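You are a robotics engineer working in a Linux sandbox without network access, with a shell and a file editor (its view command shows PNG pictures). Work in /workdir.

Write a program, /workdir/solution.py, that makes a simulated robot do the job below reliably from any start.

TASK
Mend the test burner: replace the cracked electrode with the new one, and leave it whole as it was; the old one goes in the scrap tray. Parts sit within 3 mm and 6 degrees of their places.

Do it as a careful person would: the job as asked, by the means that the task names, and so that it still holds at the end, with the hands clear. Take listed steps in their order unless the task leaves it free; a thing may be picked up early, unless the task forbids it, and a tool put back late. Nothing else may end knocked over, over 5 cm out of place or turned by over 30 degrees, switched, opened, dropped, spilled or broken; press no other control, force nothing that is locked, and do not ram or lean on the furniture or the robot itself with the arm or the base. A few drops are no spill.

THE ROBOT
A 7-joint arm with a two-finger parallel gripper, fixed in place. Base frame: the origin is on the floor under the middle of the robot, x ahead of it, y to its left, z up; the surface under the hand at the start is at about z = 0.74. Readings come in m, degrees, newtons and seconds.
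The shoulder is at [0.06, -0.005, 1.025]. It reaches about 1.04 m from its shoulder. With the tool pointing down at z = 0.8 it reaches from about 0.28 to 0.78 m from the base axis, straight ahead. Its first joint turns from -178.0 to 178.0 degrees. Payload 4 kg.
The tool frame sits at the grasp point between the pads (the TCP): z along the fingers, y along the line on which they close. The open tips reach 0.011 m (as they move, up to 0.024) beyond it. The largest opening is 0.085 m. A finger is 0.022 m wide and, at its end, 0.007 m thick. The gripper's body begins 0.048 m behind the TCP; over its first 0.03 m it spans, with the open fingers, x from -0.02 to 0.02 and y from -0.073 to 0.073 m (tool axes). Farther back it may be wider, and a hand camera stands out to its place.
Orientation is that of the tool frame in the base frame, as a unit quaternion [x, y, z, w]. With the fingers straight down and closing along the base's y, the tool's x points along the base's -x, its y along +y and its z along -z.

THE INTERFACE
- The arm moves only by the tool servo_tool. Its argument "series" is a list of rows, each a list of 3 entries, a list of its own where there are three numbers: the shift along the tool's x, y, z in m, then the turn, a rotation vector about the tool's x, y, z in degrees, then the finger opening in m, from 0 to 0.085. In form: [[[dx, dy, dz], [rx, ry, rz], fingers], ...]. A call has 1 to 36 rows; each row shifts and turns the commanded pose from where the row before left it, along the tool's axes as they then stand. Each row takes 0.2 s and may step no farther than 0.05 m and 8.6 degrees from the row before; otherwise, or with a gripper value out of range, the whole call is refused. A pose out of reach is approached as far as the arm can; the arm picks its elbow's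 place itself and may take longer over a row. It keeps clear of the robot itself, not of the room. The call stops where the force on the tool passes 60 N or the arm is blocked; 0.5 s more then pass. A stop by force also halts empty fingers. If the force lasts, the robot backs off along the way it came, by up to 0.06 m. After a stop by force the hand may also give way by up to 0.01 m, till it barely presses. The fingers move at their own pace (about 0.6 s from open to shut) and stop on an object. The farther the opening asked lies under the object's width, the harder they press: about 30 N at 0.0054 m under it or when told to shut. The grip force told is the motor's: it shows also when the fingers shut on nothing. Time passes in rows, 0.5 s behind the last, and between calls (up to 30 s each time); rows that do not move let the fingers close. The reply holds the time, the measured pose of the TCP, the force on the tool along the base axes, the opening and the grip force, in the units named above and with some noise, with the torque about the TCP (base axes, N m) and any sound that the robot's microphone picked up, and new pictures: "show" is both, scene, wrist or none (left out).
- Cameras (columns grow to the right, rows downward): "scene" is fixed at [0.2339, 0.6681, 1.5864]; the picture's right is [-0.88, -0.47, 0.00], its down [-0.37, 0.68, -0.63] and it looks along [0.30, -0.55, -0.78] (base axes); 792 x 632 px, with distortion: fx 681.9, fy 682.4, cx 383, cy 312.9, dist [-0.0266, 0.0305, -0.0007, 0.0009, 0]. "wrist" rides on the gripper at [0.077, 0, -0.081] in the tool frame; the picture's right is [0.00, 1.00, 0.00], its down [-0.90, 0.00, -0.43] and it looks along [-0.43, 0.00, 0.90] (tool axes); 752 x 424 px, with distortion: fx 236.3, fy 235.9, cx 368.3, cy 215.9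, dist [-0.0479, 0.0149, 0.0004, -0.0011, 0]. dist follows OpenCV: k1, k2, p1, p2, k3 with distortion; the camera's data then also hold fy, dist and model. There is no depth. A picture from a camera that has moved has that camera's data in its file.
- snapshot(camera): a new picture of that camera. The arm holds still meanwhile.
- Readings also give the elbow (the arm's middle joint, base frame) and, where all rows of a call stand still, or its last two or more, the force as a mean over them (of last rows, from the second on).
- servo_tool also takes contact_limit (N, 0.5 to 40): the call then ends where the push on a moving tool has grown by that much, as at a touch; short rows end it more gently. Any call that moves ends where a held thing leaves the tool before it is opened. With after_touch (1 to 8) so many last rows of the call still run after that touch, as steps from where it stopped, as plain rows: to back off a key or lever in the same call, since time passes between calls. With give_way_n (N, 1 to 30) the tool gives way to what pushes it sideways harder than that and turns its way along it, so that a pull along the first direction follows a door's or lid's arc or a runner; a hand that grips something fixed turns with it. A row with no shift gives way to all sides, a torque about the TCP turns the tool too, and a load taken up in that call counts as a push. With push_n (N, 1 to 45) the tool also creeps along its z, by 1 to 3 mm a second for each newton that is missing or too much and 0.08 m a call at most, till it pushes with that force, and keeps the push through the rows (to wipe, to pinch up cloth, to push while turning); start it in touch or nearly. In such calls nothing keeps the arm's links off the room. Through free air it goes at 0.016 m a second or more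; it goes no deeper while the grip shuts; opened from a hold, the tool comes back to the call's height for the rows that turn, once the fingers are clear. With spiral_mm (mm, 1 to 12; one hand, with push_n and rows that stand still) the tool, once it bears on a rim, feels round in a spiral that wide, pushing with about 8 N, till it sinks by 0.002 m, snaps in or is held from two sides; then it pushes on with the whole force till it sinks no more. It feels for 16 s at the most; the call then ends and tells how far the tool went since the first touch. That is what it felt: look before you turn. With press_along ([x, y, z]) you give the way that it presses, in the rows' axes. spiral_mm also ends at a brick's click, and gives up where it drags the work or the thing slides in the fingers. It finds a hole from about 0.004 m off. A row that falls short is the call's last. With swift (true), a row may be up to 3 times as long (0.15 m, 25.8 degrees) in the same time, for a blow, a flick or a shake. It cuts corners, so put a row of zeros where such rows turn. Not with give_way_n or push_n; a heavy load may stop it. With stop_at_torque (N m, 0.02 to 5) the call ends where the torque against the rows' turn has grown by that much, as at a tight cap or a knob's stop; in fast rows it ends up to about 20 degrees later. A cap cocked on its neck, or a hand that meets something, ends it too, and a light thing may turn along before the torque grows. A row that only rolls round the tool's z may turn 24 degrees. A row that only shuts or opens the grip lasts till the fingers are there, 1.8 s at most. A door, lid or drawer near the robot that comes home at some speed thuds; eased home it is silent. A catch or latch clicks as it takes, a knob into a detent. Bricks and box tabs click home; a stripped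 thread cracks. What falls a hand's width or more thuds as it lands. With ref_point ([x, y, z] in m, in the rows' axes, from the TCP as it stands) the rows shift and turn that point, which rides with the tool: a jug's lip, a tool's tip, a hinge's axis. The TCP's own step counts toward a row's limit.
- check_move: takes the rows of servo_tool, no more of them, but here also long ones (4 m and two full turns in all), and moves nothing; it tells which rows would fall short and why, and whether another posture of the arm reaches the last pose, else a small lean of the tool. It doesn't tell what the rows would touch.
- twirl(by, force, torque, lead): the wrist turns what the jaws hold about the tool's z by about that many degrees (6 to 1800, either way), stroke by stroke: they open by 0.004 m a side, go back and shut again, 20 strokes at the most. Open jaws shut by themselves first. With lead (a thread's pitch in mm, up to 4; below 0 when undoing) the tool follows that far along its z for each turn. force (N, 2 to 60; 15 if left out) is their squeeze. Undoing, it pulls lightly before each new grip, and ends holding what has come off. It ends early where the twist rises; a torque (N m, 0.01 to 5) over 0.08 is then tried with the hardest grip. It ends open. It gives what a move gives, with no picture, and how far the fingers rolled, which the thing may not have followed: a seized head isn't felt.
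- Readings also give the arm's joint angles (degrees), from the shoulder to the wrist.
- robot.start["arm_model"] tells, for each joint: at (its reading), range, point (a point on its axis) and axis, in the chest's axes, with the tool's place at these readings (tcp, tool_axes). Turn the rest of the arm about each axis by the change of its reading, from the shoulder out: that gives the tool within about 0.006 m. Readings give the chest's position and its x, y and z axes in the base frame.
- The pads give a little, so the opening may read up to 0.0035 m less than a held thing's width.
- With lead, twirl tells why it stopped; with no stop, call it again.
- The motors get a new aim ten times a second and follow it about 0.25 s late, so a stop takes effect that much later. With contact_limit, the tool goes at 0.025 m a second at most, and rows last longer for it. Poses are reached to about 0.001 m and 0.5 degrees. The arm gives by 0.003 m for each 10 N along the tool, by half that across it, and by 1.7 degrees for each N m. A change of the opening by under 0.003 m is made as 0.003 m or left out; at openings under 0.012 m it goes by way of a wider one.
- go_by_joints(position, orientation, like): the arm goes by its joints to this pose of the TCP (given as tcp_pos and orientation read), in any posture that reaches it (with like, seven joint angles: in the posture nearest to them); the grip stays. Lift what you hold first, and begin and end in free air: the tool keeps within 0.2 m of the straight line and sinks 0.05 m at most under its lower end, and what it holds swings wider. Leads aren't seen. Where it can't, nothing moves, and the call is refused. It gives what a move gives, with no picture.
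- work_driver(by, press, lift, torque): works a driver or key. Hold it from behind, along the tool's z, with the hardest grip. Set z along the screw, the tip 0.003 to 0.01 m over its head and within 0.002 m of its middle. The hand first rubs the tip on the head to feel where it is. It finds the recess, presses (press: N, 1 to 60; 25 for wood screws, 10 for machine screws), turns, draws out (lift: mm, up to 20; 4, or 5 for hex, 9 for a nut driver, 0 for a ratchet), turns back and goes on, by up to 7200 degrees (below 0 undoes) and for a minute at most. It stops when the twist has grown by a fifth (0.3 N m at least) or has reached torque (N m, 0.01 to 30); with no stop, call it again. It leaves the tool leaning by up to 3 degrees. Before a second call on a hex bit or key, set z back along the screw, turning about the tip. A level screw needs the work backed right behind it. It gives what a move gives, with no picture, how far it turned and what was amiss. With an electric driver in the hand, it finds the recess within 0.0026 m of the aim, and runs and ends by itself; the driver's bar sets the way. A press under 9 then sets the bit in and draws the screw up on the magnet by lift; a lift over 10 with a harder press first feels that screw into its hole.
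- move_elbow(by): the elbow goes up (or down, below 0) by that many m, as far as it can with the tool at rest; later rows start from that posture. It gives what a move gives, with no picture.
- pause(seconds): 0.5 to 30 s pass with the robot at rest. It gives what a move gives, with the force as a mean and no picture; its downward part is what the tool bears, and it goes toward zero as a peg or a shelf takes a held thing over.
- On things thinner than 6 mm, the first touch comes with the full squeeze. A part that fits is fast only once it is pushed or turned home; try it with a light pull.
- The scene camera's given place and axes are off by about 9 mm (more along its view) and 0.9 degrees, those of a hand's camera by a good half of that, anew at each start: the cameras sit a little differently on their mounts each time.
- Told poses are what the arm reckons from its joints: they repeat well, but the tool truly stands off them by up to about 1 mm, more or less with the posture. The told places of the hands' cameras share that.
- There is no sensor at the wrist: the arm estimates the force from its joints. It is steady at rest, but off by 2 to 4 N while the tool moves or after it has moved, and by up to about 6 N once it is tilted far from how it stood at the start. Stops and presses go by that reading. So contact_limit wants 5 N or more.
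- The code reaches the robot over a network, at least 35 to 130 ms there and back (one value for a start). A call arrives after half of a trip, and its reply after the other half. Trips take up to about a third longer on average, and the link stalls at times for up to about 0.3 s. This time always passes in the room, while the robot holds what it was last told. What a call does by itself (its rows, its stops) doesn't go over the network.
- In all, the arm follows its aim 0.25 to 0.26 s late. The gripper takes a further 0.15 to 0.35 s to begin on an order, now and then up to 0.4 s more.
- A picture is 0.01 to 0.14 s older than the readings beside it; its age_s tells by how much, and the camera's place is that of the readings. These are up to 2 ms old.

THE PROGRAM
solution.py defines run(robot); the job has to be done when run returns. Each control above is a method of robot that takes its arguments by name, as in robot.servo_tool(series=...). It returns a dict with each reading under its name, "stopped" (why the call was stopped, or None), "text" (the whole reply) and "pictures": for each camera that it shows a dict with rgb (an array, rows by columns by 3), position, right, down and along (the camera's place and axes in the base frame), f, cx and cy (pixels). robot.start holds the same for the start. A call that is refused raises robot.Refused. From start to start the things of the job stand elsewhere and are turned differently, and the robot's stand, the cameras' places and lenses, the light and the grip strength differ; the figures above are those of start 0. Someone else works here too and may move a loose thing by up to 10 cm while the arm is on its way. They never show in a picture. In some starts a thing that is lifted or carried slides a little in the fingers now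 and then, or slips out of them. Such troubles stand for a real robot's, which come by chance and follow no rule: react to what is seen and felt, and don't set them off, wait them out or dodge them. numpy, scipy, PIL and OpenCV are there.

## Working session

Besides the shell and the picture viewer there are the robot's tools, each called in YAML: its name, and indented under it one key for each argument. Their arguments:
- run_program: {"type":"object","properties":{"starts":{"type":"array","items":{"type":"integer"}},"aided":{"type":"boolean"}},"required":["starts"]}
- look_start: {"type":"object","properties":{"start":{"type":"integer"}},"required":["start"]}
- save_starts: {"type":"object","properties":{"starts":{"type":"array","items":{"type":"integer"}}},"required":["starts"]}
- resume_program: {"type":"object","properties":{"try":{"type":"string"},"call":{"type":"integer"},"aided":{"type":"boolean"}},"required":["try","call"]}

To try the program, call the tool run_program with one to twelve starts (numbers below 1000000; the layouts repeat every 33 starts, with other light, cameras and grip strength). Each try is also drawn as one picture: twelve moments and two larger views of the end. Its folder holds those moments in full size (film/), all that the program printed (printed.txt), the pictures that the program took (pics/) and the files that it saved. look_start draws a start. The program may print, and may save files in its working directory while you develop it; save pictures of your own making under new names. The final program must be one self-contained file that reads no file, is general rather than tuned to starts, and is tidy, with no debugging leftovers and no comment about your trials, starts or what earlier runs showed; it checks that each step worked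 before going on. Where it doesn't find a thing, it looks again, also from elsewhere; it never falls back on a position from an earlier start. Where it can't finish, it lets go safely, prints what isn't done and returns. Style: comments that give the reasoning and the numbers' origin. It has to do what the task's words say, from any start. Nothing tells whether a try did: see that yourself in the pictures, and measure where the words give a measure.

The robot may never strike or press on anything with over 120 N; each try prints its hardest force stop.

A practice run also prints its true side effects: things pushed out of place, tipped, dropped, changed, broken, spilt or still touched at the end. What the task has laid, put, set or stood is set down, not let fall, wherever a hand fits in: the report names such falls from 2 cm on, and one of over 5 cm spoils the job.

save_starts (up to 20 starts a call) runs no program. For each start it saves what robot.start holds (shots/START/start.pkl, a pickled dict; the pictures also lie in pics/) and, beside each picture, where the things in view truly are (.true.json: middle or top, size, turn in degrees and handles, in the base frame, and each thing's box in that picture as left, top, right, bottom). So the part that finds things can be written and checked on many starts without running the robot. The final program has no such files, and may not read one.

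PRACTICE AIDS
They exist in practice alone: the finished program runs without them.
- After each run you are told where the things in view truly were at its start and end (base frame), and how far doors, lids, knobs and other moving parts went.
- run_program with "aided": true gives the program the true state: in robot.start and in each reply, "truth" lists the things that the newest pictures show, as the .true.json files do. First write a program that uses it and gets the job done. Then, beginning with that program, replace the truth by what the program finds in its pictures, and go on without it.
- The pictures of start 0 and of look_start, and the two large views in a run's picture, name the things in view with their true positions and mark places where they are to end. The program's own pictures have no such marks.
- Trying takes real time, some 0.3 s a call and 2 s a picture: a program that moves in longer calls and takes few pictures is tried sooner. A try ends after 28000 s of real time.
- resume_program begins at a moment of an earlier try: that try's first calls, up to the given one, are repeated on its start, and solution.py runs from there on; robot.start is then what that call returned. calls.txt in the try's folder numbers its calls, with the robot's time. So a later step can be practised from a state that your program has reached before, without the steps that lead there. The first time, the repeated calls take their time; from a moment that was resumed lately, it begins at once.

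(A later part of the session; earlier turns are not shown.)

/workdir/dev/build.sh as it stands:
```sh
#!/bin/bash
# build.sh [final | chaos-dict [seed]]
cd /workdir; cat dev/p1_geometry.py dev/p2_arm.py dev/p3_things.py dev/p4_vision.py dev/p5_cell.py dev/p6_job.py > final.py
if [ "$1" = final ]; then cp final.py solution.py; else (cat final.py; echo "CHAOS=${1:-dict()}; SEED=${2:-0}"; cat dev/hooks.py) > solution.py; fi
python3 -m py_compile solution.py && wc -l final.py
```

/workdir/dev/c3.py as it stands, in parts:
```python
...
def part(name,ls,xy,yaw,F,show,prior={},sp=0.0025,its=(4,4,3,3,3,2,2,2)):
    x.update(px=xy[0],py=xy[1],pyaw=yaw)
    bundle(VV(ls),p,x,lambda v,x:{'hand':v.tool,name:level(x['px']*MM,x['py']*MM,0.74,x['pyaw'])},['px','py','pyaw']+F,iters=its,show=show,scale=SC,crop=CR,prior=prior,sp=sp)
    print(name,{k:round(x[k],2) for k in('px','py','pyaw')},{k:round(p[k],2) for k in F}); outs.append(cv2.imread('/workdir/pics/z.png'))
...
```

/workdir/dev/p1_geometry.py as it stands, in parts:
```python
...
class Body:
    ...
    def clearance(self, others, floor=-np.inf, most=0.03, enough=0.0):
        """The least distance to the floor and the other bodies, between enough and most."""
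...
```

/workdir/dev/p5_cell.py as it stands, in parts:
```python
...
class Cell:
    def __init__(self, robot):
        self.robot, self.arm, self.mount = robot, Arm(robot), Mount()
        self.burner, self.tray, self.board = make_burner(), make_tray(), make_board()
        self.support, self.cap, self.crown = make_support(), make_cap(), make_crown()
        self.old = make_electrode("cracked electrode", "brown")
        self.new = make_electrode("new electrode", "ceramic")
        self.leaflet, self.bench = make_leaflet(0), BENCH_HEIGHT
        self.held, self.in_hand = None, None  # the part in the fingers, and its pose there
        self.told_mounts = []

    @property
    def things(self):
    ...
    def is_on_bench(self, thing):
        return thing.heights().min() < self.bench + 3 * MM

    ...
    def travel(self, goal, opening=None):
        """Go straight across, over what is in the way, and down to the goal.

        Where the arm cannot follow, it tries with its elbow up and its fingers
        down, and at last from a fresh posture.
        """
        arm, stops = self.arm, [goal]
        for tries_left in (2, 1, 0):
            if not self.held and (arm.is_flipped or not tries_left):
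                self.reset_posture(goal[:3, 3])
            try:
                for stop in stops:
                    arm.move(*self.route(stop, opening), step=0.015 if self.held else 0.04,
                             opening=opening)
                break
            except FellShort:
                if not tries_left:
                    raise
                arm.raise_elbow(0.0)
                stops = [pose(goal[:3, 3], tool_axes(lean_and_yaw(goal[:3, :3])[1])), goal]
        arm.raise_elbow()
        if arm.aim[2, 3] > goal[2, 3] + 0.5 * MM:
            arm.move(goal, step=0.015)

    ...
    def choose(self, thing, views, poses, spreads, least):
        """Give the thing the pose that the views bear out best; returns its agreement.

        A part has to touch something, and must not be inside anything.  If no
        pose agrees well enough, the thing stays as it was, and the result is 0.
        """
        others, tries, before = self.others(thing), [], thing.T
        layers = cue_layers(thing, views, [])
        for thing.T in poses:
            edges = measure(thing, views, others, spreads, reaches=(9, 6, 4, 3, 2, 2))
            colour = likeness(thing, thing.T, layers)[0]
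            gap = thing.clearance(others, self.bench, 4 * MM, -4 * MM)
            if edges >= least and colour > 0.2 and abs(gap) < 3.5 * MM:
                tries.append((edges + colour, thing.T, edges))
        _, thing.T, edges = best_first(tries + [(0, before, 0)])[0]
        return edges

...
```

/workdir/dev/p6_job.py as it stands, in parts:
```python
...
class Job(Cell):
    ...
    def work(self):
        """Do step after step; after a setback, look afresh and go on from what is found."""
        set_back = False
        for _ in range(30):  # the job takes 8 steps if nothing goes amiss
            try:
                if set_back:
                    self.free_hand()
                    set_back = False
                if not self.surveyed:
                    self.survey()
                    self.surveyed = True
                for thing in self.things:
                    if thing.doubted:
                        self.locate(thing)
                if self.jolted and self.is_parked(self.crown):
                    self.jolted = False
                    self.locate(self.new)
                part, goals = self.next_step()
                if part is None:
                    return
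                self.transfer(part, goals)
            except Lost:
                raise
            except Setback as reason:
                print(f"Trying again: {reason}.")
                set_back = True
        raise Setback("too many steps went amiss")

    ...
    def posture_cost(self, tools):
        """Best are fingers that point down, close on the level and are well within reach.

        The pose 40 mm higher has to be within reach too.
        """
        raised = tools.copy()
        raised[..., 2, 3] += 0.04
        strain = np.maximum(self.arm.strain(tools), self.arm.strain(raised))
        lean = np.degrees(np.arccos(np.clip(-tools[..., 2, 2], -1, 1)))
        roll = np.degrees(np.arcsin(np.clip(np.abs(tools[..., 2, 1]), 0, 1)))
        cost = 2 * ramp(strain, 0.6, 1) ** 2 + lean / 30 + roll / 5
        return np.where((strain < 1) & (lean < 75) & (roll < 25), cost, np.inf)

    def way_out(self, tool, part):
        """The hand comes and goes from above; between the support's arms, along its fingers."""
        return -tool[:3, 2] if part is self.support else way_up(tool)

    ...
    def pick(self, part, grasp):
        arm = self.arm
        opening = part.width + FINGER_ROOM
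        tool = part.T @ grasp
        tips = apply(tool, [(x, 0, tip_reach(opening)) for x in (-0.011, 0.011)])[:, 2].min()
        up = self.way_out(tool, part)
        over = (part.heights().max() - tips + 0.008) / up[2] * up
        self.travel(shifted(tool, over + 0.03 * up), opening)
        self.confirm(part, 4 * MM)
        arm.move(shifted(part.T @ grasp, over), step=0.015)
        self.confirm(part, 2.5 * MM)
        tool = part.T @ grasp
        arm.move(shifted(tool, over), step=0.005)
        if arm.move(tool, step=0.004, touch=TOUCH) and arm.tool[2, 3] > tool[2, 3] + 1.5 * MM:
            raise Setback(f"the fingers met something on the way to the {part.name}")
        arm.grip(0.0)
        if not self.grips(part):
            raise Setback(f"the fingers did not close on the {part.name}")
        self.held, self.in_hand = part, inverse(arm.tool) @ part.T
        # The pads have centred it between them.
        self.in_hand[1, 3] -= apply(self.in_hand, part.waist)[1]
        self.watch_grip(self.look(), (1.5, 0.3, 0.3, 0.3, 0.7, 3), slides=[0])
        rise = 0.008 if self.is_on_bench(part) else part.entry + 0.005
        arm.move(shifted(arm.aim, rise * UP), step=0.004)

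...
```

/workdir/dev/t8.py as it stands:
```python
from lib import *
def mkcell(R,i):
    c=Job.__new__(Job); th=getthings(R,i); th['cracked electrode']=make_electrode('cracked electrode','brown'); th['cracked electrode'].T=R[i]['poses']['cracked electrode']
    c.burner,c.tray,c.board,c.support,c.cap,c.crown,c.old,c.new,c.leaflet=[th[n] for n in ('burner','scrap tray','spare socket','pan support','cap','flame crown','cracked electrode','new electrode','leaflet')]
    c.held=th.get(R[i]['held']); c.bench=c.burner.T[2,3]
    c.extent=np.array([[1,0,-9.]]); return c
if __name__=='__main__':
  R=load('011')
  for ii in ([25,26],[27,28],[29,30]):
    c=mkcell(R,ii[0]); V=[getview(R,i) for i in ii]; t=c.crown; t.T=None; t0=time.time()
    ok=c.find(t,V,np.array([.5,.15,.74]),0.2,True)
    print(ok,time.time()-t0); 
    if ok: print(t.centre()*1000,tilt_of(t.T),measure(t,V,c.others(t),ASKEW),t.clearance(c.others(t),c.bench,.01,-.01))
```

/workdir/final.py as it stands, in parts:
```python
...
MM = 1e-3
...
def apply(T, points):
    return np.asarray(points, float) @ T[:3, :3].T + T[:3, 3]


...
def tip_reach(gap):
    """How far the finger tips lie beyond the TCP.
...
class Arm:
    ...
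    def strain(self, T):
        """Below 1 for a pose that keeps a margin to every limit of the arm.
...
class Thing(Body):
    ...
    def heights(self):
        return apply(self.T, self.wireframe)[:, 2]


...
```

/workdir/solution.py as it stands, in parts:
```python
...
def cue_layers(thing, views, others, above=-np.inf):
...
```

run_program:
  starts: [14,2,3,6,8,10,11,12,16,18,21,25]
  aided: true

```text
start 14: the program ran to its end; ended at 225 s after 69 calls; force stops 0; side effects: none; picture: runs/055_start14/film.png
truly, at the start (base frame, m): new electrode middle [0.597, 0.132, 0.759], turned -71.0 degrees; flame crown middle [0.52, 0.2, 0.789], turned 180.0 degrees; enamel cap middle [0.52, 0.2, 0.807], turned -90.0 degrees; pan support middle [0.52, 0.2, 0.801], turned -90.0 degrees; cracked electrode middle [0.489, 0.2, 0.792], turned -90.0 degrees; scrap tray top [0.57, 0.5, 0.746], turned -90.0 degrees
truly, at the end (base frame, m): new electrode middle [0.597, 0.132, 0.759], turned -71.0 degrees; flame crown middle [0.519, 0.2, 0.789], turned 180.0 degrees; enamel cap middle [0.52, 0.2, 0.807], turned -90.0 degrees; pan support middle [0.379, 0.36, 0.771], turned -97.0 degrees; cracked electrode middle [0.489, 0.2, 0.792], turned -90.0 degrees; scrap tray top [0.57, 0.5, 0.746], turned -90.0 degrees; scrap tray middle [0.57, 0.5, 0.757], turned -90.0 degrees
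chaos pan support
Trying again: chaos drop.
Stopped, since stop. Not done: the cracked electrode is not in the scrap tray; the new electrode is not known to be in its place; the flame crown is not known to be in its place; the pan support is not known to be in its place.

start 2: the program ran to its end; ended at 503 s after 80 calls; force stops 0; side effects: burner support on the floor; picture: runs/055_start2/film.png
truly, at the start (base frame, m): new electrode middle [0.526, 0.464, 0.759], turned -70.0 degrees; flame crown middle [0.368, 0.438, 0.789], turned -135.0 degrees; enamel cap middle [0.368, 0.438, 0.807], turned -45.0 degrees; pan support middle [0.368, 0.438, 0.801], turned -45.0 degrees; cracked electrode middle [0.346, 0.416, 0.792], turned -45.0 degrees; scrap tray top [0.191, 0.686, 0.746], turned -45.0 degrees; electrode board middle [0.545, 0.332, 0.749], turned -45.0 degrees
truly, at the end (base frame, m): new electrode middle [0.526, 0.464, 0.759], turned -70.0 degrees; flame crown middle [0.368, 0.438, 0.789], turned -135.0 degrees; enamel cap middle [0.368, 0.438, 0.807], turned -45.0 degrees; pan support middle [0.241, 0.354, 0.03], turned 29.0 degrees; cracked electrode middle [0.346, 0.416, 0.792], turned -45.0 degrees; scrap tray top [0.191, 0.686, 0.746], turned -45.0 degrees; scrap tray middle [0.191, 0.686, 0.757], turned -45.0 degrees
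chaos pan support
Trying again: chaos drop.
Stopped, since the pan support was not found. Not done: the cracked electrode is not in the scrap tray; the new electrode is not known to be in its place; the flame crown is not known to be in its place; the pan support is not known to be in its place.

start 3: the program ran to its end; ended at 228 s after 69 calls; force stops 0; side effects: none; picture: runs/055_start3/film.png
truly, at the start (base frame, m): new electrode middle [0.566, 0.219, 0.759], turned -61.0 degrees; flame crown middle [0.403, 0.403, 0.789], turned -135.0 degrees; enamel cap middle [0.403, 0.403, 0.807], turned -45.0 degrees; pan support middle [0.403, 0.403, 0.801], turned -45.0 degrees; cracked electrode middle [0.381, 0.381, 0.792], turned -45.0 degrees; scrap tray top [0.226, 0.65, 0.746], turned -45.0 degrees; electrode board middle [0.58, 0.297, 0.749], turned -45.0 degrees; leaflet middle [0.54, 0.664, 0.873], turned -33.0 degrees
truly, at the end (base frame, m): new electrode middle [0.566, 0.219, 0.759], turned -61.0 degrees; flame crown middle [0.403, 0.404, 0.789], turned -134.0 degrees; enamel cap middle [0.403, 0.403, 0.807], turned -44.0 degrees; pan support middle [0.192, 0.403, 0.771], turned -63.0 degrees; cracked electrode middle [0.381, 0.381, 0.792], turned -45.0 degrees; scrap tray top [0.226, 0.65, 0.746], turned -45.0 degrees; scrap tray middle [0.226, 0.65, 0.757], turned -45.0 degrees
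chaos pan support
Trying again: chaos drop.
Stopped, since stop. Not done: the cracked electrode is not in the scrap tray; the new electrode is not known to be in its place; the flame crown is not known to be in its place; the pan support is not known to be in its place.

start 6: the program ran to its end; ended at 224 s after 69 calls; force stops 0; side effects: none; picture: runs/055_start6/film.png
truly, at the start (base frame, m): new electrode middle [0.263, 0.435, 0.759], turned -120.0 degrees; flame crown middle [0.368, 0.438, 0.789], turned -135.0 degrees; enamel cap middle [0.368, 0.438, 0.807], turned -45.0 degrees; pan support middle [0.368, 0.438, 0.801], turned -45.0 degrees; cracked electrode middle [0.346, 0.416, 0.792], turned -45.0 degrees; scrap tray top [0.191, 0.686, 0.746], turned -45.0 degrees
truly, at the end (base frame, m): new electrode middle [0.263, 0.435, 0.759], turned -120.0 degrees; flame crown middle [0.368, 0.438, 0.789], turned -135.0 degrees; enamel cap middle [0.368, 0.438, 0.807], turned -45.0 degrees; pan support middle [0.448, 0.248, 0.771], turned -36.0 degrees; cracked electrode middle [0.346, 0.416, 0.792], turned -45.0 degrees; scrap tray top [0.191, 0.686, 0.746], turned -45.0 degrees; electrode board middle [0.545, 0.332, 0.749], turned -45.0 degrees
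chaos pan support
Trying again: chaos drop.
Stopped, since stop. Not done: the cracked electrode is not in the scrap tray; the new electrode is not known to be in its place; the flame crown is not known to be in its place; the pan support is not known to be in its place.

start 8: the program ran to its end; ended at 237 s after 69 calls; force stops 0; side effects: none; picture: runs/055_start8/film.png
truly, at the start (base frame, m): new electrode middle [0.656, -0.034, 0.767], turned -37.0 degrees; flame crown middle [0.62, 0.05, 0.789], turned 180.0 degrees; enamel cap middle [0.62, 0.05, 0.807], turned -90.0 degrees; pan support middle [0.62, 0.05, 0.801], turned -90.0 degrees; cracked electrode middle [0.589, 0.05, 0.792], turned -90.0 degrees; scrap tray top [0.67, 0.35, 0.746], turned -90.0 degrees; scrap tray middle [0.67, 0.35, 0.757], turned -90.0 degrees
truly, at the end (base frame, m): new electrode middle [0.656, -0.034, 0.767], turned -37.0 degrees; flame crown middle [0.62, 0.05, 0.789], turned 180.0 degrees; enamel cap middle [0.62, 0.05, 0.807], turned -90.0 degrees; pan support middle [0.481, -0.111, 0.771], turned -107.0 degrees; cracked electrode middle [0.589, 0.05, 0.792], turned -90.0 degrees; scrap tray top [0.67, 0.35, 0.746], turned -90.0 degrees; electrode board middle [0.67, -0.15, 0.749], turned -90.0 degrees; leaflet middle [0.867, 0.025, 0.873], turned -102.0 degrees
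chaos pan support
Trying again: chaos drop.
Stopped, since stop. Not done: the cracked electrode is not in the scrap tray; the new electrode is not known to be in its place; the flame crown is not known to be in its place; the pan support is not known to be in its place.

start 10: the program ran to its end; ended at 229 s after 70 calls; force stops 0; side effects: none; picture: runs/055_start10/film.png
truly, at the start (base frame, m): new electrode middle [0.769, 0.376, 0.759], turned -62.0 degrees; flame crown middle [0.439, 0.438, 0.789], turned -135.0 degrees; enamel cap middle [0.438, 0.438, 0.807], turned -45.0 degrees; pan support middle [0.438, 0.438, 0.801], turned -45.0 degrees; cracked electrode middle [0.417, 0.416, 0.792], turned -45.0 degrees; scrap tray top [0.262, 0.686, 0.746], turned -45.0 degrees; electrode board middle [0.615, 0.332, 0.749], turned -45.0 degrees
truly, at the end (base frame, m): new electrode middle [0.769, 0.376, 0.759], turned -62.0 degrees; flame crown middle [0.439, 0.438, 0.789], turned -135.0 degrees; enamel cap middle [0.439, 0.438, 0.807], turned -45.0 degrees; pan support middle [0.228, 0.438, 0.771], turned -29.0 degrees; cracked electrode middle [0.417, 0.416, 0.792], turned -45.0 degrees; scrap tray top [0.262, 0.686, 0.746], turned -45.0 degrees; scrap tray middle [0.262, 0.686, 0.757], turned -45.0 degrees
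chaos pan support
Trying again: chaos drop.
Stopped, since stop. Not done: the cracked electrode is not in the scrap tray; the new electrode is not known to be in its place; the flame crown is not known to be in its place; the pan support is not known to be in its place.

start 11: the program ran to its end; ended at 227 s after 69 calls; force stops 0; side effects: none; picture: runs/055_start11/film.png
truly, at the start (base frame, m): new electrode middle [0.685, 0.349, 0.759], turned 11.0 degrees; flame crown middle [0.439, 0.438, 0.789], turned -135.0 degrees; enamel cap middle [0.438, 0.438, 0.807], turned -45.0 degrees; pan support middle [0.438, 0.438, 0.801], turned -45.0 degrees; cracked electrode middle [0.417, 0.416, 0.792], turned -45.0 degrees; scrap tray top [0.262, 0.686, 0.746], turned -45.0 degrees; scrap tray middle [0.262, 0.686, 0.757], turned -45.0 degrees
truly, at the end (base frame, m): new electrode middle [0.685, 0.349, 0.759], turned 11.0 degrees; flame crown middle [0.439, 0.438, 0.789], turned -135.0 degrees; enamel cap middle [0.438, 0.438, 0.807], turned -45.0 degrees; pan support middle [0.229, 0.439, 0.771], turned -46.0 degrees; cracked electrode middle [0.417, 0.416, 0.792], turned -45.0 degrees; scrap tray top [0.262, 0.686, 0.746], turned -45.0 degrees; scrap tray middle [0.262, 0.686, 0.757], turned -45.0 degrees
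chaos pan support
Trying again: chaos drop.
Stopped, since stop. Not done: the cracked electrode is not in the scrap tray; the new electrode is not known to be in its place; the flame crown is not known to be in its place; the pan support is not known to be in its place.

start 12: the program ran to its end; ended at 2376 s after 512 calls; force stops 0; side effects: none; picture: runs/055_start12/film.png
truly, at the start (base frame, m): new electrode middle [0.665, -0.169, 0.759], turned 97.0 degrees; flame crown middle [0.52, 0.0, 0.789], turned 180.0 degrees; enamel cap middle [0.52, 0.0, 0.807], turned -90.0 degrees; pan support middle [0.52, 0.0, 0.801], turned -90.0 degrees; cracked electrode middle [0.489, 0.0, 0.792], turned -90.0 degrees; scrap tray top [0.57, 0.3, 0.746], turned -90.0 degrees; scrap tray middle [0.57, 0.3, 0.757], turned -90.0 degrees; leaflet middle [0.803, 0.128, 0.873], turned -92.0 degrees
truly, at the end (base frame, m): new electrode middle [0.665, -0.169, 0.759], turned 97.0 degrees; pan support middle [0.505, -0.157, 0.796], turned -11.0 degrees; scrap tray top [0.57, 0.3, 0.746], turned -90.0 degrees; electrode board middle [0.571, -0.2, 0.749], turned -90.0 degrees
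chaos pan support
Trying again: chaos drop.
reset posture
Trying again: the arm fell short of its goal.
reset posture
Trying again: the arm fell short of its goal.
reset posture
Trying again: the arm fell short of its goal.
reset posture
Trying again: the arm fell short of its goal.
reset posture
Trying again: the arm fell short of its goal.
reset posture
Trying again: the arm fell short of its goal.
reset posture
Trying again: the arm fell short of its goal.
reset posture
Trying again: the arm fell short of its goal.
reset posture
Trying again: the arm fell short of its goal.
reset posture
Trying again: the arm fell short of its goal.
reset posture
Trying again: the arm fell short of its goal.
reset posture
Trying again: the arm fell short of its goal.
reset posture
Trying again: the arm fell short of its goal.
reset posture
Trying again: the arm fell short of its goal.
reset posture
Trying again: the arm fell short of its goal.
reset posture
Trying again: the arm fell short of its goal.
reset posture
Trying again: the arm fell short of its goal.
reset posture
Trying again: the arm fell short of its goal.
reset posture
Trying again: the arm fell short of its goal.
reset posture
Trying again: the arm fell short of its goal.
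reset posture
Trying again: the arm fell short of its goal.
reset posture
Trying again: the arm fell short of its goal.
reset posture
Trying again: the arm fell short of its goal.
reset posture
Trying again: the arm fell short of its goal.
reset posture
Trying again: the arm fell short of its goal.
reset posture
Trying again: the arm fell short of its goal.
reset posture
Trying again: the arm fell short of its goal.
reset posture
Trying again: the arm fell short of its goal.
reset posture
Trying again: the arm fell short of its goal.
Stopped, since too many steps went amiss. Not done: the cracked electrode is not in the scrap tray; the new electrode is not known to be in its place; the flame crown is not known to be in its place; the pan support is not known to be in its place.

start 16: the program ran to its end; ended at 497 s after 81 calls; force stops 0; side effects: none; picture: runs/055_start16/film.png
truly, at the start (base frame, m): new electrode middle [0.43, 0.005, 0.759], turned 119.0 degrees; flame crown middle [0.52, 0.2, 0.789], turned 180.0 degrees; enamel cap middle [0.52, 0.2, 0.807], turned -90.0 degrees; pan support middle [0.52, 0.2, 0.801], turned -90.0 degrees; cracked electrode middle [0.489, 0.2, 0.792], turned -90.0 degrees; scrap tray top [0.57, 0.5, 0.746], turned -90.0 degrees; electrode board middle [0.57, 0.0, 0.749], turned -90.0 degrees
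truly, at the end (base frame, m): new electrode middle [0.43, 0.005, 0.759], turned 119.0 degrees; flame crown middle [0.52, 0.2, 0.789], turned 180.0 degrees; enamel cap middle [0.52, 0.2, 0.807], turned -90.0 degrees; pan support middle [0.526, 0.379, 0.77], turned 62.0 degrees; cracked electrode middle [0.489, 0.2, 0.792], turned -90.0 degrees; scrap tray top [0.573, 0.508, 0.746], turned -89.0 degrees; scrap tray middle [0.573, 0.508, 0.757], turned -89.0 degrees
chaos pan support
Trying again: chaos drop.
Stopped, since the pan support was not found. Not done: the cracked electrode is not in the scrap tray; the new electrode is not known to be in its place; the flame crown is not known to be in its place; the pan support is not known to be in its place.

start 18: the program ran to its end; ended at 228 s after 69 calls; force stops 0; side effects: none; picture: runs/055_start18/film.png
truly, at the start (base frame, m): new electrode middle [0.331, 0.381, 0.759], turned 142.0 degrees; flame crown middle [0.333, 0.545, 0.789], turned -135.0 degrees; enamel cap middle [0.332, 0.544, 0.807], turned -45.0 degrees; pan support middle [0.332, 0.544, 0.801], turned -45.0 degrees; cracked electrode middle [0.311, 0.522, 0.792], turned -45.0 degrees; scrap tray top [0.156, 0.792, 0.746], turned -45.0 degrees
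truly, at the end (base frame, m): new electrode middle [0.331, 0.381, 0.759], turned 142.0 degrees; flame crown middle [0.333, 0.545, 0.789], turned -135.0 degrees; enamel cap middle [0.332, 0.544, 0.807], turned -45.0 degrees; pan support middle [0.113, 0.564, 0.771], turned -46.0 degrees; cracked electrode middle [0.311, 0.522, 0.792], turned -45.0 degrees; scrap tray top [0.156, 0.792, 0.746], turned -45.0 degrees; scrap tray middle [0.156, 0.792, 0.757], turned -45.0 degrees; leaflet middle [0.41, 0.784, 0.873], turned -46.0 degrees
chaos pan support
Trying again: chaos drop.
Stopped, since stop. Not done: the cracked electrode is not in the scrap tray; the new electrode is not known to be in its place; the flame crown is not known to be in its place; the pan support is not known to be in its place.

start 21: the program ran to its end; ended at 231 s after 70 calls; force stops 0; side effects: none; picture: runs/055_start21/film.png
truly, at the start (base frame, m): new electrode middle [0.483, 0.457, 0.759], turned 12.0 degrees; flame crown middle [0.333, 0.474, 0.789], turned -135.0 degrees; enamel cap middle [0.332, 0.474, 0.807], turned -45.0 degrees; pan support middle [0.332, 0.474, 0.801], turned -45.0 degrees; cracked electrode middle [0.311, 0.452, 0.792], turned -45.0 degrees; scrap tray top [0.156, 0.721, 0.746], turned -45.0 degrees; electrode board middle [0.509, 0.368, 0.749], turned -45.0 degrees
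truly, at the end (base frame, m): new electrode middle [0.483, 0.457, 0.759], turned 12.0 degrees; flame crown middle [0.333, 0.474, 0.789], turned -140.0 degrees; enamel cap middle [0.333, 0.473, 0.807], turned -49.0 degrees; pan support middle [0.344, 0.253, 0.771], turned -48.0 degrees; cracked electrode middle [0.31, 0.452, 0.792], turned -41.0 degrees; electrode board middle [0.509, 0.368, 0.749], turned -45.0 degrees; leaflet middle [0.574, 0.563, 0.873], turned -44.0 degrees
chaos pan support
Trying again: chaos drop.
Stopped, since stop. Not done: the cracked electrode is not in the scrap tray; the new electrode is not known to be in its place; the flame crown is not known to be in its place; the pan support is not known to be in its place.

start 25: the program ran to its end; ended at 232 s after 70 calls; force stops 0; side effects: none; picture: runs/055_start25/film.png
truly, at the start (base frame, m): new electrode middle [0.529, 0.342, 0.759], turned 172.0 degrees; flame crown middle [0.439, 0.509, 0.789], turned -135.0 degrees; enamel cap middle [0.439, 0.509, 0.807], turned -45.0 degrees; pan support middle [0.439, 0.509, 0.801], turned -45.0 degrees; cracked electrode middle [0.417, 0.487, 0.792], turned -45.0 degrees; scrap tray top [0.262, 0.757, 0.746], turned -45.0 degrees; electrode board middle [0.615, 0.403, 0.749], turned -45.0 degrees
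truly, at the end (base frame, m): new electrode middle [0.529, 0.342, 0.759], turned 172.0 degrees; flame crown middle [0.439, 0.509, 0.789], turned -135.0 degrees; enamel cap middle [0.439, 0.51, 0.807], turned -45.0 degrees; pan support middle [0.229, 0.539, 0.771], turned -47.0 degrees; cracked electrode middle [0.416, 0.488, 0.792], turned -45.0 degrees; scrap tray top [0.262, 0.757, 0.746], turned -45.0 degrees; scrap tray middle [0.262, 0.757, 0.757], turned -45.0 degrees
chaos pan support
Trying again: chaos drop.
Stopped, since stop. Not done: the cracked electrode is not in the scrap tray; the new electrode is not known to be in its place; the flame crown is not known to be in its place; the pan support is not known to be in its place.
```

```bash
cd /workdir; for f in runs/055*/log.txt; do grep -A30 "CHAOS drop pan support" $f | grep -m4 "CHAOS\|choose pan support True\|TEXT" | awk '/choose/{if(c++)next}1' | sed "s#^#$(echo $f | cut -d/ -f2) #" | sed 's/  */ /g; s/ERR.*//' | cut -c1-130; done; sed -n '/CHAOS/,$p' runs/055_start12/log.txt | head -50 | cut -c1-180
```

```text
055_start10 144.2 c40 p14 CHAOS drop pan support uvz=[ 0. 90.79 43.62] yaw=-0.1 tilt=0.2
055_start10 156.0 c46 p16 choose pan support True uvz=[ 2.52 88.62 16.79] yaw=-164.1 tilt=19.4 
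055_start11 141.0 c40 p14 CHAOS drop pan support uvz=[ 0.65 74.26 50.62] yaw=-0.0 tilt=0.2
055_start11 154.8 c46 p16 choose pan support True uvz=[-4.58 69.94 16.21] yaw=-1.1 tilt=19.4 
055_start12 142.3 c40 p14 CHAOS drop pan support uvz=[ 0.39 -40.27 77.11] yaw=-0.0 tilt=0.3
055_start12 154.1 c47 p16 choose pan support True uvz=[ -18.9 -127.35 54.97] yaw=-4.8 tilt=88.6 
055_start12 229.0 c53 p18 TEXT out of reach, approached as far as the arm can: row 26 (row 26: joint 6 at its end (1 is at the sho
055_start14 139.5 c40 p14 CHAOS drop pan support uvz=[ 0.3 22.2 62.04] yaw=0.1 tilt=0.4
055_start14 150.4 c46 p16 choose pan support True uvz=[ 6.47 43.74 19.43] yaw=82.8 tilt=14.7 
055_start16 138.1 c40 p14 CHAOS drop pan support uvz=[-0.07 59.15 64.99] yaw=0.1 tilt=0.4
055_start18 141.4 c40 p14 CHAOS drop pan support uvz=[ 0.4 20.55 61.17] yaw=-0.0 tilt=0.2
055_start18 152.5 c46 p16 choose pan support True uvz=[ 0.54 20.39 30.71] yaw=-0.1 tilt=0.1 
055_start2 140.2 c40 p14 CHAOS drop pan support uvz=[-61.57 -0.33 62.73] yaw=-0.1 tilt=0.3
055_start2 142.2 c41 p14 TEXT heard: thud, thud
055_start21 145.7 c40 p14 CHAOS drop pan support uvz=[ 0.09 -43.03 77.13] yaw=0.1 tilt=0.3
055_start21 158.0 c47 p16 choose pan support True uvz=[ -3.88 -59.32 16.3 ] yaw=-3.2 tilt=19.3 
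055_start25 142.2 c40 p14 CHAOS drop pan support uvz=[ 0.28 46.98 76.19] yaw=0.0 tilt=0.1
055_start25 156.8 c47 p16 choose pan support True uvz=[ 0.93 38.77 20.19] yaw=-1.1 tilt=14.0 
055_start3 144.7 c40 p14 CHAOS drop pan support uvz=[-65.12 0.27 62.36] yaw=0.0 tilt=0.3
055_start3 155.6 c46 p16 choose pan support True uvz=[-50.81 18.24 15.8 ] yaw=-17.9 tilt=19.3 
055_start6 136.1 c40 p14 CHAOS drop pan support uvz=[ -1.72 -89.5 43.51] yaw=0.0 tilt=0.3
055_start6 150.6 c46 p16 choose pan support True uvz=[ 6.04 -93. 16.7 ] yaw=-80.7 tilt=19.4 
055_start8 145.9 c40 p14 CHAOS drop pan support uvz=[ 0.39 -72.11 59.3 ] yaw=-0.1 tilt=0.4
055_start8 160.1 c46 p16 choose pan support True uvz=[ -9.17 -70.18 16.62] yaw=-107.3 tilt=19.6 
 142.3 c40  p14       CHAOS drop pan support uvz=[  0.39 -40.27  77.11] yaw=-0.0 tilt=0.3
 144.3 c41  p14       SETBACK travel chaos drop
 144.3 c41  p14    free_hand
 145.1 c42  p14    LOCATE pan support
 154.1 c47  p16     choose pan support False None 
 154.1 c47  p16      measure pan support [15, 16] 0.71 uvz=[ -18.9  -127.35   54.97] yaw=-4.8 tilt=88.6 moved=[-0.28 -0.3  -2.99]   ERR=[ 0.62 -0.42  0.02] true yaw=-11.0 tilt=88
 154.1 c47  p16      measure pan support [15, 16] 0.68 uvz=[ -18.95 -127.25   54.96] yaw=-5.4 tilt=88.5 moved=[-0.27 -0.69 -1.97]   ERR=[ 0.63 -0.31  0.05] true yaw=-11.0 tilt=88
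 154.1 c47  p16      measure pan support [15, 16] 0.69 uvz=[ -18.96 -127.23   54.95] yaw=-5.5 tilt=88.5 moved=[-0.27 -0.17 -1.47]   ERR=[ 0.63 -0.29  0.05] true yaw=-11.0 tilt=88
 154.1 c47  p16      measure pan support [15, 16] 0.70 uvz=[ -18.95 -127.28   54.95] yaw=-5.2 tilt=88.5 moved=[-2.28 -0.22 -0.99]   ERR=[ 0.62 -0.34  0.03] true yaw=-11.0 tilt=88
 154.1 c47  p16      measure pan support [15, 16] 0.69 uvz=[ -19.05 -126.99   54.95] yaw=-7.2 tilt=88.2 moved=[-2.24 -0.41 -0.35]   ERR=[ 0.67 -0.03  0.17] true yaw=-11.0 tilt=88
 154.1 c47  p16     choose pan support True uvz=[ -18.9  -127.35   54.97] yaw=-4.8 tilt=88.6  ERR=[ 0.62 -0.42  0.02] true yaw=-11.0 tilt=88
 193.2 c52  p18      measure pan support [17, 18] 0.66 uvz=[ -18.97 -127.21   55.05] yaw=-7.3 tilt=88.3 moved=[-0.12  0.14  0.23]   ERR=[ 0.5  -0.28  0.26] true yaw=-11.0 tilt=88
 193.2 c52  p18     choose pan support False uvz=[ -18.9  -127.35   54.97] yaw=-4.8 tilt=88.6  ERR=[ 0.62 -0.42  0.02] true yaw=-11.0 tilt=88
 193.2 c52  p18      measure pan support [17, 18] 0.64 uvz=[ -18.88 -127.17   54.73] yaw=-12.4 tilt=87.6 moved=[-0.1   0.18  0.24]   ERR=[ 0.52 -0.24  0.26] true yaw=-11.0 tilt=88
 193.2 c52  p18      measure pan support [17, 18] 0.65 uvz=[ -18.87 -127.16   54.72] yaw=-12.5 tilt=87.6 moved=[-0.11  0.19  0.74]   ERR=[ 0.52 -0.23  0.26] true yaw=-11.0 tilt=88
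 193.2 c52  p18      measure pan support [17, 18] 0.64 uvz=[ -18.88 -127.18   54.71] yaw=-12.6 tilt=87.6 moved=[0.4  0.17 0.74]   ERR=[ 0.52 -0.25  0.25] true yaw=-11.0 tilt=88
 193.2 c52  p18      measure pan support [17, 18] 0.64 uvz=[ -18.87 -127.16   54.73] yaw=-12.3 tilt=87.7 moved=[-0.6   0.19  0.24]   ERR=[ 0.52 -0.23  0.26] true yaw=-11.0 tilt=88
 193.2 c52  p18      measure pan support [17, 18] 0.64 uvz=[ -18.88 -127.18   54.71] yaw=-12.6 tilt=87.6 moved=[-0.1   0.17  0.74]   ERR=[ 0.52 -0.25  0.26] true yaw=-11.0 tilt=88
 193.2 c52  p18      measure pan support [17, 18] 0.65 uvz=[ -18.88 -127.17   54.72] yaw=-12.5 tilt=87.6 moved=[0.89 0.18 0.74]   ERR=[ 0.52 -0.24  0.26] true yaw=-11.0 tilt=88
 193.2 c52  p18     choose pan support True uvz=[ -18.87 -127.16   54.72] yaw=-12.5 tilt=87.6  ERR=[ 0.52 -0.23  0.26] true yaw=-11.0 tilt=88
 193.2 c52  p18    === TRANSFER pan support on_bench cpu=341
 193.2 c52  p18     plan w=36 rel yaw=305 lean=63 aside=-0.0 depth=8.5 strain=0.96
 193.2 c52  p18     pick
 229.0 c53  p18       TEXT out of reach, approached as far as the arm can: row 26 (row 26: joint 6 at its end (1 is at the shoulder); short by 0.006 m and 4.0 degrees)
 230.0 c54  p18       TEXT out of reach, approached as far as the arm can: row 1
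 236.1 c56  p18       TEXT out of reach, approached as far as the arm can: row 7 (row 7: joint 6 at its end (1 is at the shoulder); short by 0.001 m and 6.0 degrees)
 237.0 c57  p18       TEXT out of reach, approached as far as the arm can: row 1
 237.0 c57  p18       RESET [-51.0, 75.2, -27.0, 13.1, 2.8, 117.1, 140.3]
 248.2 c60  p18       RESET done [-44.2, 10.5, -6.3, 88.5, 0.9, 81.2, -0.4]
 255.3 c62  p18       TEXT out of reach, approached as far as the arm can: row 4 (row 4: joint 6 at its end (1 is at the shoulder); short by 0.001 m and 7.0 degrees)
 255.3 c62  p18       SETBACK travel the arm fell short of its goal
 255.3 c62  p18    free_hand
 256.1 c63  p18    LOCATE pan support
 272.3 c68  p20     choose pan support False None 
 272.3 c68  p20      measure pan support [19, 20] 0.69 uvz=[ -18.97 -127.33   54.37] yaw=-11.4 tilt=87.7 moved=[-0.42 -0.15  0.35]   ERR=[ 0.59 -0.38 -0.13] true yaw=-11.0 tilt=88
 272.3 c68  p20      measure pan support [19, 20] 0.68 uvz=[ -18.96 -127.33   54.36] yaw=-11.4 tilt=87.7 moved=[ 0.07 -0.15  1.34]   ERR=[ 0.59 -0.37 -0.14] true yaw=-11.0 tilt=88
 272.3 c68  p20      measure pan support [19, 20] 0.68 uvz=[ -18.96 -127.33   54.37] yaw=-11.3 tilt=87.7 moved=[-0.42  0.35  1.35]   ERR=[ 0.59 -0.38 -0.13] true yaw=-11.0 tilt=88
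 272.3 c68  p20     choose pan support True uvz=[ -18.97 -127.33   54.37] yaw=-11.4 tilt=87.7  ERR=[ 0.59 -0.38 -0.13] true yaw=-11.0 tilt=88
 272.3 c68  p20    === TRANSFER pan support on_bench cpu=516
 272.3 c68  p20     plan w=36 rel yaw=305 lean=63 aside=-0.0 depth=8.5 strain=0.96
 272.3 c68  p20     pick
 305.8 c69  p20       TEXT out of reach, approached as far as the arm can: row 14 (row 14: joint 6 at its end (1 is at the shoulder); short by 0.003 m and 1.0 degrees)
 306.8 c70  p20       TEXT out of reach, approached as far as the arm can: row 1
 311.9 c72  p20       TEXT out of reach, approached as far as the arm can: row 7 (row 7: joint 6 at its end (1 is at the shoulder); short by 0.001 m and 6.0 degrees)
 312.8 c73  p20       TEXT out of reach, approached as far as the arm can: row 1
 312.8 c73  p20       RESET [-51.0, 75.3, -30.6, 13.1, 6.6, 116.8, 140.4]
 316.2 c75  p20        MISS 1.6 {} [0.6, 1.8, -1.4]
 324.1 c76  p20       RESET done [-42.9, 10.3, -4.7, 88.7, 0.7, 81.1, 0.1]
 330.8 c78  p20       TEXT out of reach, approached as far as the arm can: row 4 (row 4: joint 6 at its end (1 is at the shoulder); short by 0.001 m and 7.0 degrees)
 330.8 c78  p20       SETBACK travel the arm fell short of its goal
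```

```bash
cd /workdir; cp dev/bak_p5.txt dev/p5_cell.py; sed -n '/CHAOS/,$p' runs/055_start16/log.txt | head -40 | cut -c1-180; cat dev/u4.py | head -30; cat dev/mont.py
```

```text
 138.1 c40  p14       CHAOS drop pan support uvz=[-0.07 59.15 64.99] yaw=0.1 tilt=0.4
 140.1 c41  p14       SETBACK travel chaos drop
 140.1 c41  p14    free_hand
 140.8 c42  p14    LOCATE pan support
 149.5 c47  p16      measure pan support [15, 16] 0.82 uvz=[  6.11 178.72  60.19] yaw=-117.7 tilt=180.0 moved=[-0.09 -0.82 -0.31]   ERR=[-0.4  -0.52 -0.21] true yaw=62.0 tilt=180
 149.5 c47  p16      measure pan support [15, 16] 0.82 uvz=[  6.1  178.72  60.19] yaw=-117.7 tilt=180.0 moved=[-0.09 -0.82 -0.31]   ERR=[-0.4  -0.52 -0.21] true yaw=62.0 tilt=180
 149.5 c47  p16     choose pan support False None 
 149.5 c47  p16      measure pan support [15, 16] 0.82 uvz=[  6.09 178.67  59.66] yaw=-117.7 tilt=179.8 moved=[-0.1  -0.75 -0.84]   ERR=[-0.41 -0.46 -0.74] true yaw=62.0 tilt=180
 149.5 c47  p16      measure pan support [15, 16] 0.82 uvz=[  6.09 178.66  59.66] yaw=-117.7 tilt=179.8 moved=[-0.09 -0.76 -0.84]   ERR=[-0.41 -0.46 -0.74] true yaw=62.0 tilt=180
 149.5 c47  p16      measure pan support [15, 16] 0.82 uvz=[  6.09 178.66  59.68] yaw=-117.7 tilt=179.8 moved=[-0.59  0.24 -2.82]   ERR=[-0.41 -0.46 -0.72] true yaw=62.0 tilt=180
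 149.5 c47  p16      measure pan support [15, 16] 0.82 uvz=[  6.09 178.66  59.68] yaw=-117.7 tilt=179.8 moved=[-0.59  0.24 -2.82]   ERR=[-0.41 -0.46 -0.72] true yaw=62.0 tilt=180
 149.5 c47  p16      measure pan support [15, 16] 0.82 uvz=[  6.09 178.66  59.68] yaw=-117.7 tilt=179.8 moved=[-0.59  0.24 -2.82]   ERR=[-0.41 -0.46 -0.72] true yaw=62.0 tilt=180
 149.5 c47  p16      measure pan support [15, 16] 0.82 uvz=[  6.09 178.66  59.66] yaw=-117.7 tilt=179.8 moved=[-0.09  0.25 -0.84]   ERR=[-0.41 -0.46 -0.74] true yaw=62.0 tilt=180
 149.5 c47  p16     choose pan support False None 
 187.5 c51  p18      measure pan support [17, 18] 0.85 uvz=[  5.99 178.6   60.14] yaw=-117.6 tilt=180.0 moved=[-0.22 -0.96 -0.36]   ERR=[-0.53 -0.66 -0.26] true yaw=62.0 tilt=180
 187.5 c51  p18      measure pan support [17, 18] 0.85 uvz=[  5.99 178.6   60.14] yaw=-117.6 tilt=180.0 moved=[-0.21 -0.96 -0.36]   ERR=[-0.53 -0.66 -0.26] true yaw=62.0 tilt=180
 187.5 c51  p18     choose pan support False None 
 187.5 c51  p18      measure pan support [17, 18] 0.87 uvz=[  6.07 178.6   59.47] yaw=-117.6 tilt=179.7 moved=[-0.25 -0.85 -1.03]   ERR=[-0.57 -0.56 -0.93] true yaw=62.0 tilt=180
 187.5 c51  p18      measure pan support [17, 18] 0.86 uvz=[  6.08 178.6   59.46] yaw=-117.6 tilt=179.7 moved=[-0.25 -0.85 -1.04]   ERR=[-0.56 -0.56 -0.94] true yaw=62.0 tilt=180
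 187.5 c51  p18      measure pan support [17, 18] 0.51 uvz=[  5.28 177.97  -1.66] yaw=62.8 tilt=3.3 moved=[ 0.63 -3.76 -1.71]   ERR=[ 0.32 -0.46 -1.61] true yaw=62.0 tilt=180
 187.5 c51  p18      measure pan support [17, 18] 0.51 uvz=[  6.13 181.02  57.43] yaw=-115.1 tilt=178.4 moved=[-0.91 -1.51 -3.06]   ERR=[-1.22  1.78 -2.96] true yaw=62.0 tilt=180
 187.5 c51  p18      measure pan support [17, 18] 0.86 uvz=[  6.08 178.6   59.46] yaw=-117.6 tilt=179.7 moved=[ 0.75 -1.35 -0.04]   ERR=[-0.57 -0.56 -0.94] true yaw=62.0 tilt=180
 187.5 c51  p18      measure pan support [17, 18] 0.86 uvz=[  6.07 178.6   59.46] yaw=-117.6 tilt=179.7 moved=[-0.25  0.15 -1.04]   ERR=[-0.57 -0.56 -0.94] true yaw=62.0 tilt=180
 187.5 c51  p18      measure pan support [17, 18] 0.86 uvz=[  6.06 178.6   59.62] yaw=-117.6 tilt=179.8 moved=[  0.26   3.62 -11.88]   ERR=[-0.55 -0.59 -0.78] true yaw=62.0 tilt=18
 187.5 c51  p18      measure pan support [17, 18] 0.53 uvz=[  4.7  178.78  -1.76] yaw=63.1 tilt=3.9 moved=[ 1.07 -2.56  0.67]   ERR=[ 0.25 -0.26 -1.73] true yaw=62.0 tilt=180
 187.5 c51  p18     choose pan support False None 
 225.5 c55  p20      measure pan support [19, 20] 0.86 uvz=[  6.12 178.26  60.31] yaw=-117.5 tilt=180.0 moved=[-0.1  -1.75 -0.19]   ERR=[-0.4  -1.   -0.09] true yaw=62.0 tilt=180
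 225.5 c55  p20      measure pan support [19, 20] 0.85 uvz=[  6.11 178.24  60.32] yaw=-117.5 tilt=180.0 moved=[ 2.89  1.24 -0.18]   ERR=[-0.41 -1.02 -0.08] true yaw=62.0 tilt=180
 225.5 c55  p20      measure pan support [19, 20] 0.60 uvz=[ 13.73 180.12  60.34] yaw=-124.6 tilt=179.9 moved=[ 1.55  0.11 -0.16]   ERR=[ 7.25  0.86 -0.06] true yaw=62.0 tilt=180
 225.5 c55  p20      measure pan support [19, 20] 0.63 uvz=[ 13.76 180.09  60.3 ] yaw=-124.6 tilt=180.0 moved=[-4.42 -2.9  -0.2 ]   ERR=[ 7.29  0.85 -0.1 ] true yaw=62.0 tilt=180
 225.5 c55  p20     choose pan support False None 
 225.5 c55  p20      measure pan support [19, 20] 0.89 uvz=[  6.17 178.33  59.5 ] yaw=-117.5 tilt=179.5 moved=[-0.14 -1.44 -1.  ]   ERR=[-0.44 -0.69 -0.9 ] true yaw=62.0 tilt=180
 225.5 c55  p20      measure pan support [19, 20] 0.89 uvz=[  6.14 178.32  59.52] yaw=-117.4 tilt=179.6 moved=[ 2.84  1.53 -0.98]   ERR=[-0.46 -0.72 -0.88] true yaw=62.0 tilt=180
 225.5 c55  p20      measure pan support [19, 20] 0.60 uvz=[ 13.79 180.48  58.19] yaw=-124.5 tilt=179.7 moved=[ 1.55  0.33 -2.31]   ERR=[ 7.25  1.08 -2.21] true yaw=62.0 tilt=180
 225.5 c55  p20      measure pan support [19, 20] 0.61 uvz=[ 13.85 180.28  57.99] yaw=-124.6 tilt=179.7 moved=[-4.41 -2.58 -2.51]   ERR=[ 7.29  1.17 -2.41] true yaw=62.0 tilt=180
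 225.5 c55  p20      measure pan support [19, 20] 0.87 uvz=[  6.18 178.39  59.53] yaw=-117.5 tilt=179.6 moved=[-0.63 -0.93  0.03]   ERR=[-0.43 -0.68 -0.87] true yaw=62.0 tilt=180
 225.5 c55  p20      measure pan support [19, 20] 0.87 uvz=[  6.18 178.39  59.53] yaw=-117.5 tilt=179.6 moved=[-0.63 -0.93  0.03]   ERR=[-0.43 -0.68 -0.87] true yaw=62.0 tilt=180
 225.5 c55  p20      measure pan support [19, 20] 0.88 uvz=[  6.15 178.38  59.48] yaw=-117.4 tilt=179.6 moved=[-1.15 -1.43  0.49]   ERR=[-0.45 -0.68 -0.91] true yaw=62.0 tilt=180
 225.5 c55  p20      measure pan support [19, 20] 0.88 uvz=[  6.15 178.38  59.48] yaw=-117.4 tilt=179.6 moved=[-1.15 -1.43  0.49]   ERR=[-0.45 -0.68 -0.91] true yaw=62.0 tilt=180
 225.5 c55  p20      measure pan support [19, 20] 0.88 uvz=[  6.16 178.34  59.53] yaw=-117.5 tilt=179.6 moved=[-1.64  0.54 -0.97]   ERR=[-0.44 -0.71 -0.87] true yaw=62.0 tilt=180
from u1 import *
from t8 import mkcell
def case(k):
    if k<5:
        R=load('053_start212'); c=mkcell(R,len(R)-1); c.map_bench([getview(R,i) for i in range(9)])
        ns=[[230,232],[235,237],[240,242],[255,257],[260,262]][k]
        V=[picview('052_start212',n,R[-1]['mount'],0.0145) for n in ns]
        return c,V,apply(c.burner.T,(-0.0444,0.076,0.0533)),f'212{ns}'
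    if k==5:
        R=load('053_start213'); c=mkcell(R,len(R)-1); c.map_bench([getview(R,i) for i in range(9)])
        return c,[picview('052_start213',n,R[-1]['mount'],0.05) for n in (246,248)],apply(c.burner.T,(-0.005,0.005,0.065)),'213'
    run,i=[('020_start17',12),('022_start17',12),('024_start31',12),('034_start48',12),('034_start50',12),('035_start49',16)][k-6]
    R=load(run); c=mkcell(R,i); c.map_bench([getview(R,j) for j in range(7)])
    c.support.T=R[i+1]['poses']['pan support']; m=c.support.centre()
    return c,[getview(R,i-1),getview(R,i)],m,run
LEANS=[axes@spin for tilt,step in ((18,60),(36,30)) for axes in turned(360,step,tilt) for spin in turned(90,11.25)]
if __name__=='__main__':
  for k in map(int,sys.argv[1:]):
    c,V,m,name=case(k); s=c.support; s.T=None; t=time.time(); B=c.burner.T
    s.grain*=2; places=c.places(s,m+[0.011,0.017,0],0.14); s.grain/=2
    layers=cue_layers(s,V,[c.leaflet])
    P=np.vstack([places+r*UP for r in np.arange(0,0.045,2*s.grain)])
    cand=candidates(s,layers,P,s.rests+[s.resting(a) for a in LEANS]); out=[]
    t=time.time()-t
    for sc,T in cand[:8]:
        sc2,s.T=climb(s,layers,T)
        e=measure(s,V,c.others(s),ASKEW,reaches=(9,6,4,3,2,2))
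        out.append(f'{sc:.2f}/t{tilt_of(T):.0f}>{e:.2f}/t{tilt_of(s.T):.0f}/d{np.linalg.norm(s.centre()-m)*1000:.0f}')
    print(name,f'{t:.0f}s',' '.join(out),flush=True)
import sys,cv2,numpy as np
def mont(files,cols,scale=1,crop=None,out='/workdir/pics/z.png'):
    ims=[]
    for f in files:
        im=cv2.imread(f) if isinstance(f,str) else f
        if crop: im=im[crop[1]:crop[3],crop[0]:crop[2]]
        im=cv2.resize(im,None,fx=scale,fy=scale,interpolation=cv2.INTER_CUBIC if scale>1 else cv2.INTER_AREA)
        if isinstance(f,str): cv2.putText(im,f.split('/')[-1][:3],(3,15),0,0.5,(0,255,255),1)
        ims.append(im)
    h=max(i.shape[0] for i in ims); w=max(i.shape[1] for i in ims)
    ims=[cv2.copyMakeBorder(i,0,h-i.shape[0],0,w-i.shape[1],0) for i in ims]
    while len(ims)%cols: ims.append(ims[0]*0)
    cv2.imwrite(out,np.vstack([np.hstack(ims[i:i+cols]) for i in range(0,len(ims),cols)]))
if __name__=='__main__':
    crop=None if sys.argv[3]=='-' else [int(v) for v in sys.argv[3].split(',')]
    mont(sys.argv[4:],int(sys.argv[1]),float(sys.argv[2]),crop)
```

```bash
cd /workdir; python3 - <<'E'
def rep(p,*pairs):
    s=open(p).read()
    for a,b in pairs:
        assert s.count(a)==1,(a,s.count(a)); s=s.replace(a,b)
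    open(p,'w').write(s)
rep('dev/p5_cell.py',
('''        self.told_mounts = []
''','''        self.told_mounts = []
        self.unreached = []  # poses of the tool that the arm has failed to get to
'''),
('''                if not tries_left:
                    raise
''','''                if not tries_left:
                    self.unreached.append(goal)
                    raise
'''),
('''        A part has to touch something, and must not be inside anything.  If no
        pose agrees well enough, the thing stays as it was, and the result is 0.
''','''        A part has to touch something, and must not be inside anything, unless it
        is large and plainly seen: it has then pushed its neighbour aside.  If no
        pose agrees well enough, the thing stays as it was, and the result is 0.
'''),
('''            if edges >= least and colour > 0.2 and abs(gap) < 3.5 * MM:
''','''            plain = edges > 0.78 and thing not in self.electrodes
            if edges >= least and colour > 0.2 and (gap if plain else abs(gap)) < 3.5 * MM:
'''))
rep('dev/p6_job.py',
('''        strain = np.maximum(self.arm.strain(tools), self.arm.strain(raised))
''','''        strain = np.maximum(self.arm.strain(tools), self.arm.strain(raised))
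        for T in self.unreached:  # no second try within 0.15 m and 8 degrees
            strain += np.abs(tools - T).max(axis=(-2, -1)) < 0.15
'''),
('''        tips = apply(tool, [(x, 0, tip_reach(opening)) for x in (-0.011, 0.011)])[:, 2].min()
        up = self.way_out(tool, part)
        over = (part.heights().max() - tips + 0.008) / up[2] * up
''','''        tips = apply(tool, [(x, 0, tip_reach(opening)) for x in (-0.011, 0.011)])
        up = self.way_out(tool, part)
        over = (max(apply(part.T, part.wireframe) @ up) - min(tips @ up) + 0.008) * up
'''))
E
dev/build.sh "dict(upto='cap')"; grep -n "^ *4[0-3]\b" runs/055_start12/calls.txt | cut -c1-150; grep -n "^ *4[0-3]\b" runs/055_start16/calls.txt | cut -c1-150; head -3 runs/055_start16/calls.txt | cut -c1-150
```

```text
1841 final.py
40:40 142.3 s servo_tool
41:41 144.3 s servo_tool
42:42 145.1 s servo_tool
43:43 147.2 s servo_tool
40:40 138.1 s servo_tool
41:41 140.1 s servo_tool
42:42 140.8 s servo_tool
43:43 142.8 s servo_tool
1 2.1 s servo_tool
2 2.9 s servo_tool
3 10.6 s go_by_joints
```

```bash
cd /workdir; python3 - <<'E'
def rep(p,*pairs):
    s=open(p).read()
    for a,b in pairs:
        assert s.count(a)==1,(a,s.count(a)); s=s.replace(a,b)
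    open(p,'w').write(s)
rep('dev/p5_cell.py',
('''        A part has to touch something, and must not be inside anything, unless it
        is large and plainly seen: it has then pushed its neighbour aside.  If no
        pose agrees well enough, the thing stays as it was, and the result is 0.
''','''        A part has to touch something, and must not be inside anything; but a large
        one that is plainly seen may have pushed a loose neighbour aside.  If no
        pose agrees well enough, the thing stays as it was, and the result is 0.
'''),
('''        layers = cue_layers(thing, views, [])
        for thing.T in poses:
''','''        firm = [other for other in others
                if other in (self.burner, self.leaflet) or not self.is_on_bench(other)]
        layers = cue_layers(thing, views, [])
        for thing.T in poses:
'''),
('''            plain = edges > 0.78 and thing not in self.electrodes
            if edges >= least and colour > 0.2 and (gap if plain else abs(gap)) < 3.5 * MM:
''','''            if gap < 0 and edges > 0.78 and thing not in self.electrodes:
                gap = min(thing.clearance(firm, self.bench, 4 * MM, -4 * MM), 0)
            if edges >= least and colour > 0.2 and abs(gap) < 3.5 * MM:
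'''))
E
grep -n "def clearance" -A24 dev/p1_geometry.py; sed -i 's/for _ in range(30):  # the job/for _ in range(30):  # the job/' dev/p6_job.py; dev/build.sh "dict(upto='cap')"; sed -i 's/for _ in range(30):  # the job/for _ in range(7):  # the job/' solution.py
```

```text
254:    def clearance(self, others, floor=-np.inf, most=0.03, enough=0.0):
255-        """The least distance to the floor and the other bodies, between enough and most."""
256-        mine = apply(self.T, self.wireframe)
257-        least = min(most, mine[:, 2].min() - floor)
258-        for other in others:
259-            if least <= enough:
260-                break
261-            theirs = apply(other.T, other.wireframe)
262-            for body, own, points in ((self, mine, theirs), (other, theirs, mine)):
263-                near = np.all((points > own.min(0) - most) & (points < own.max(0) + most), 1)
264-                if near.any():
265-                    least = body.distance(points[near]).min(initial=least)
266-        return least
1844 final.py
```

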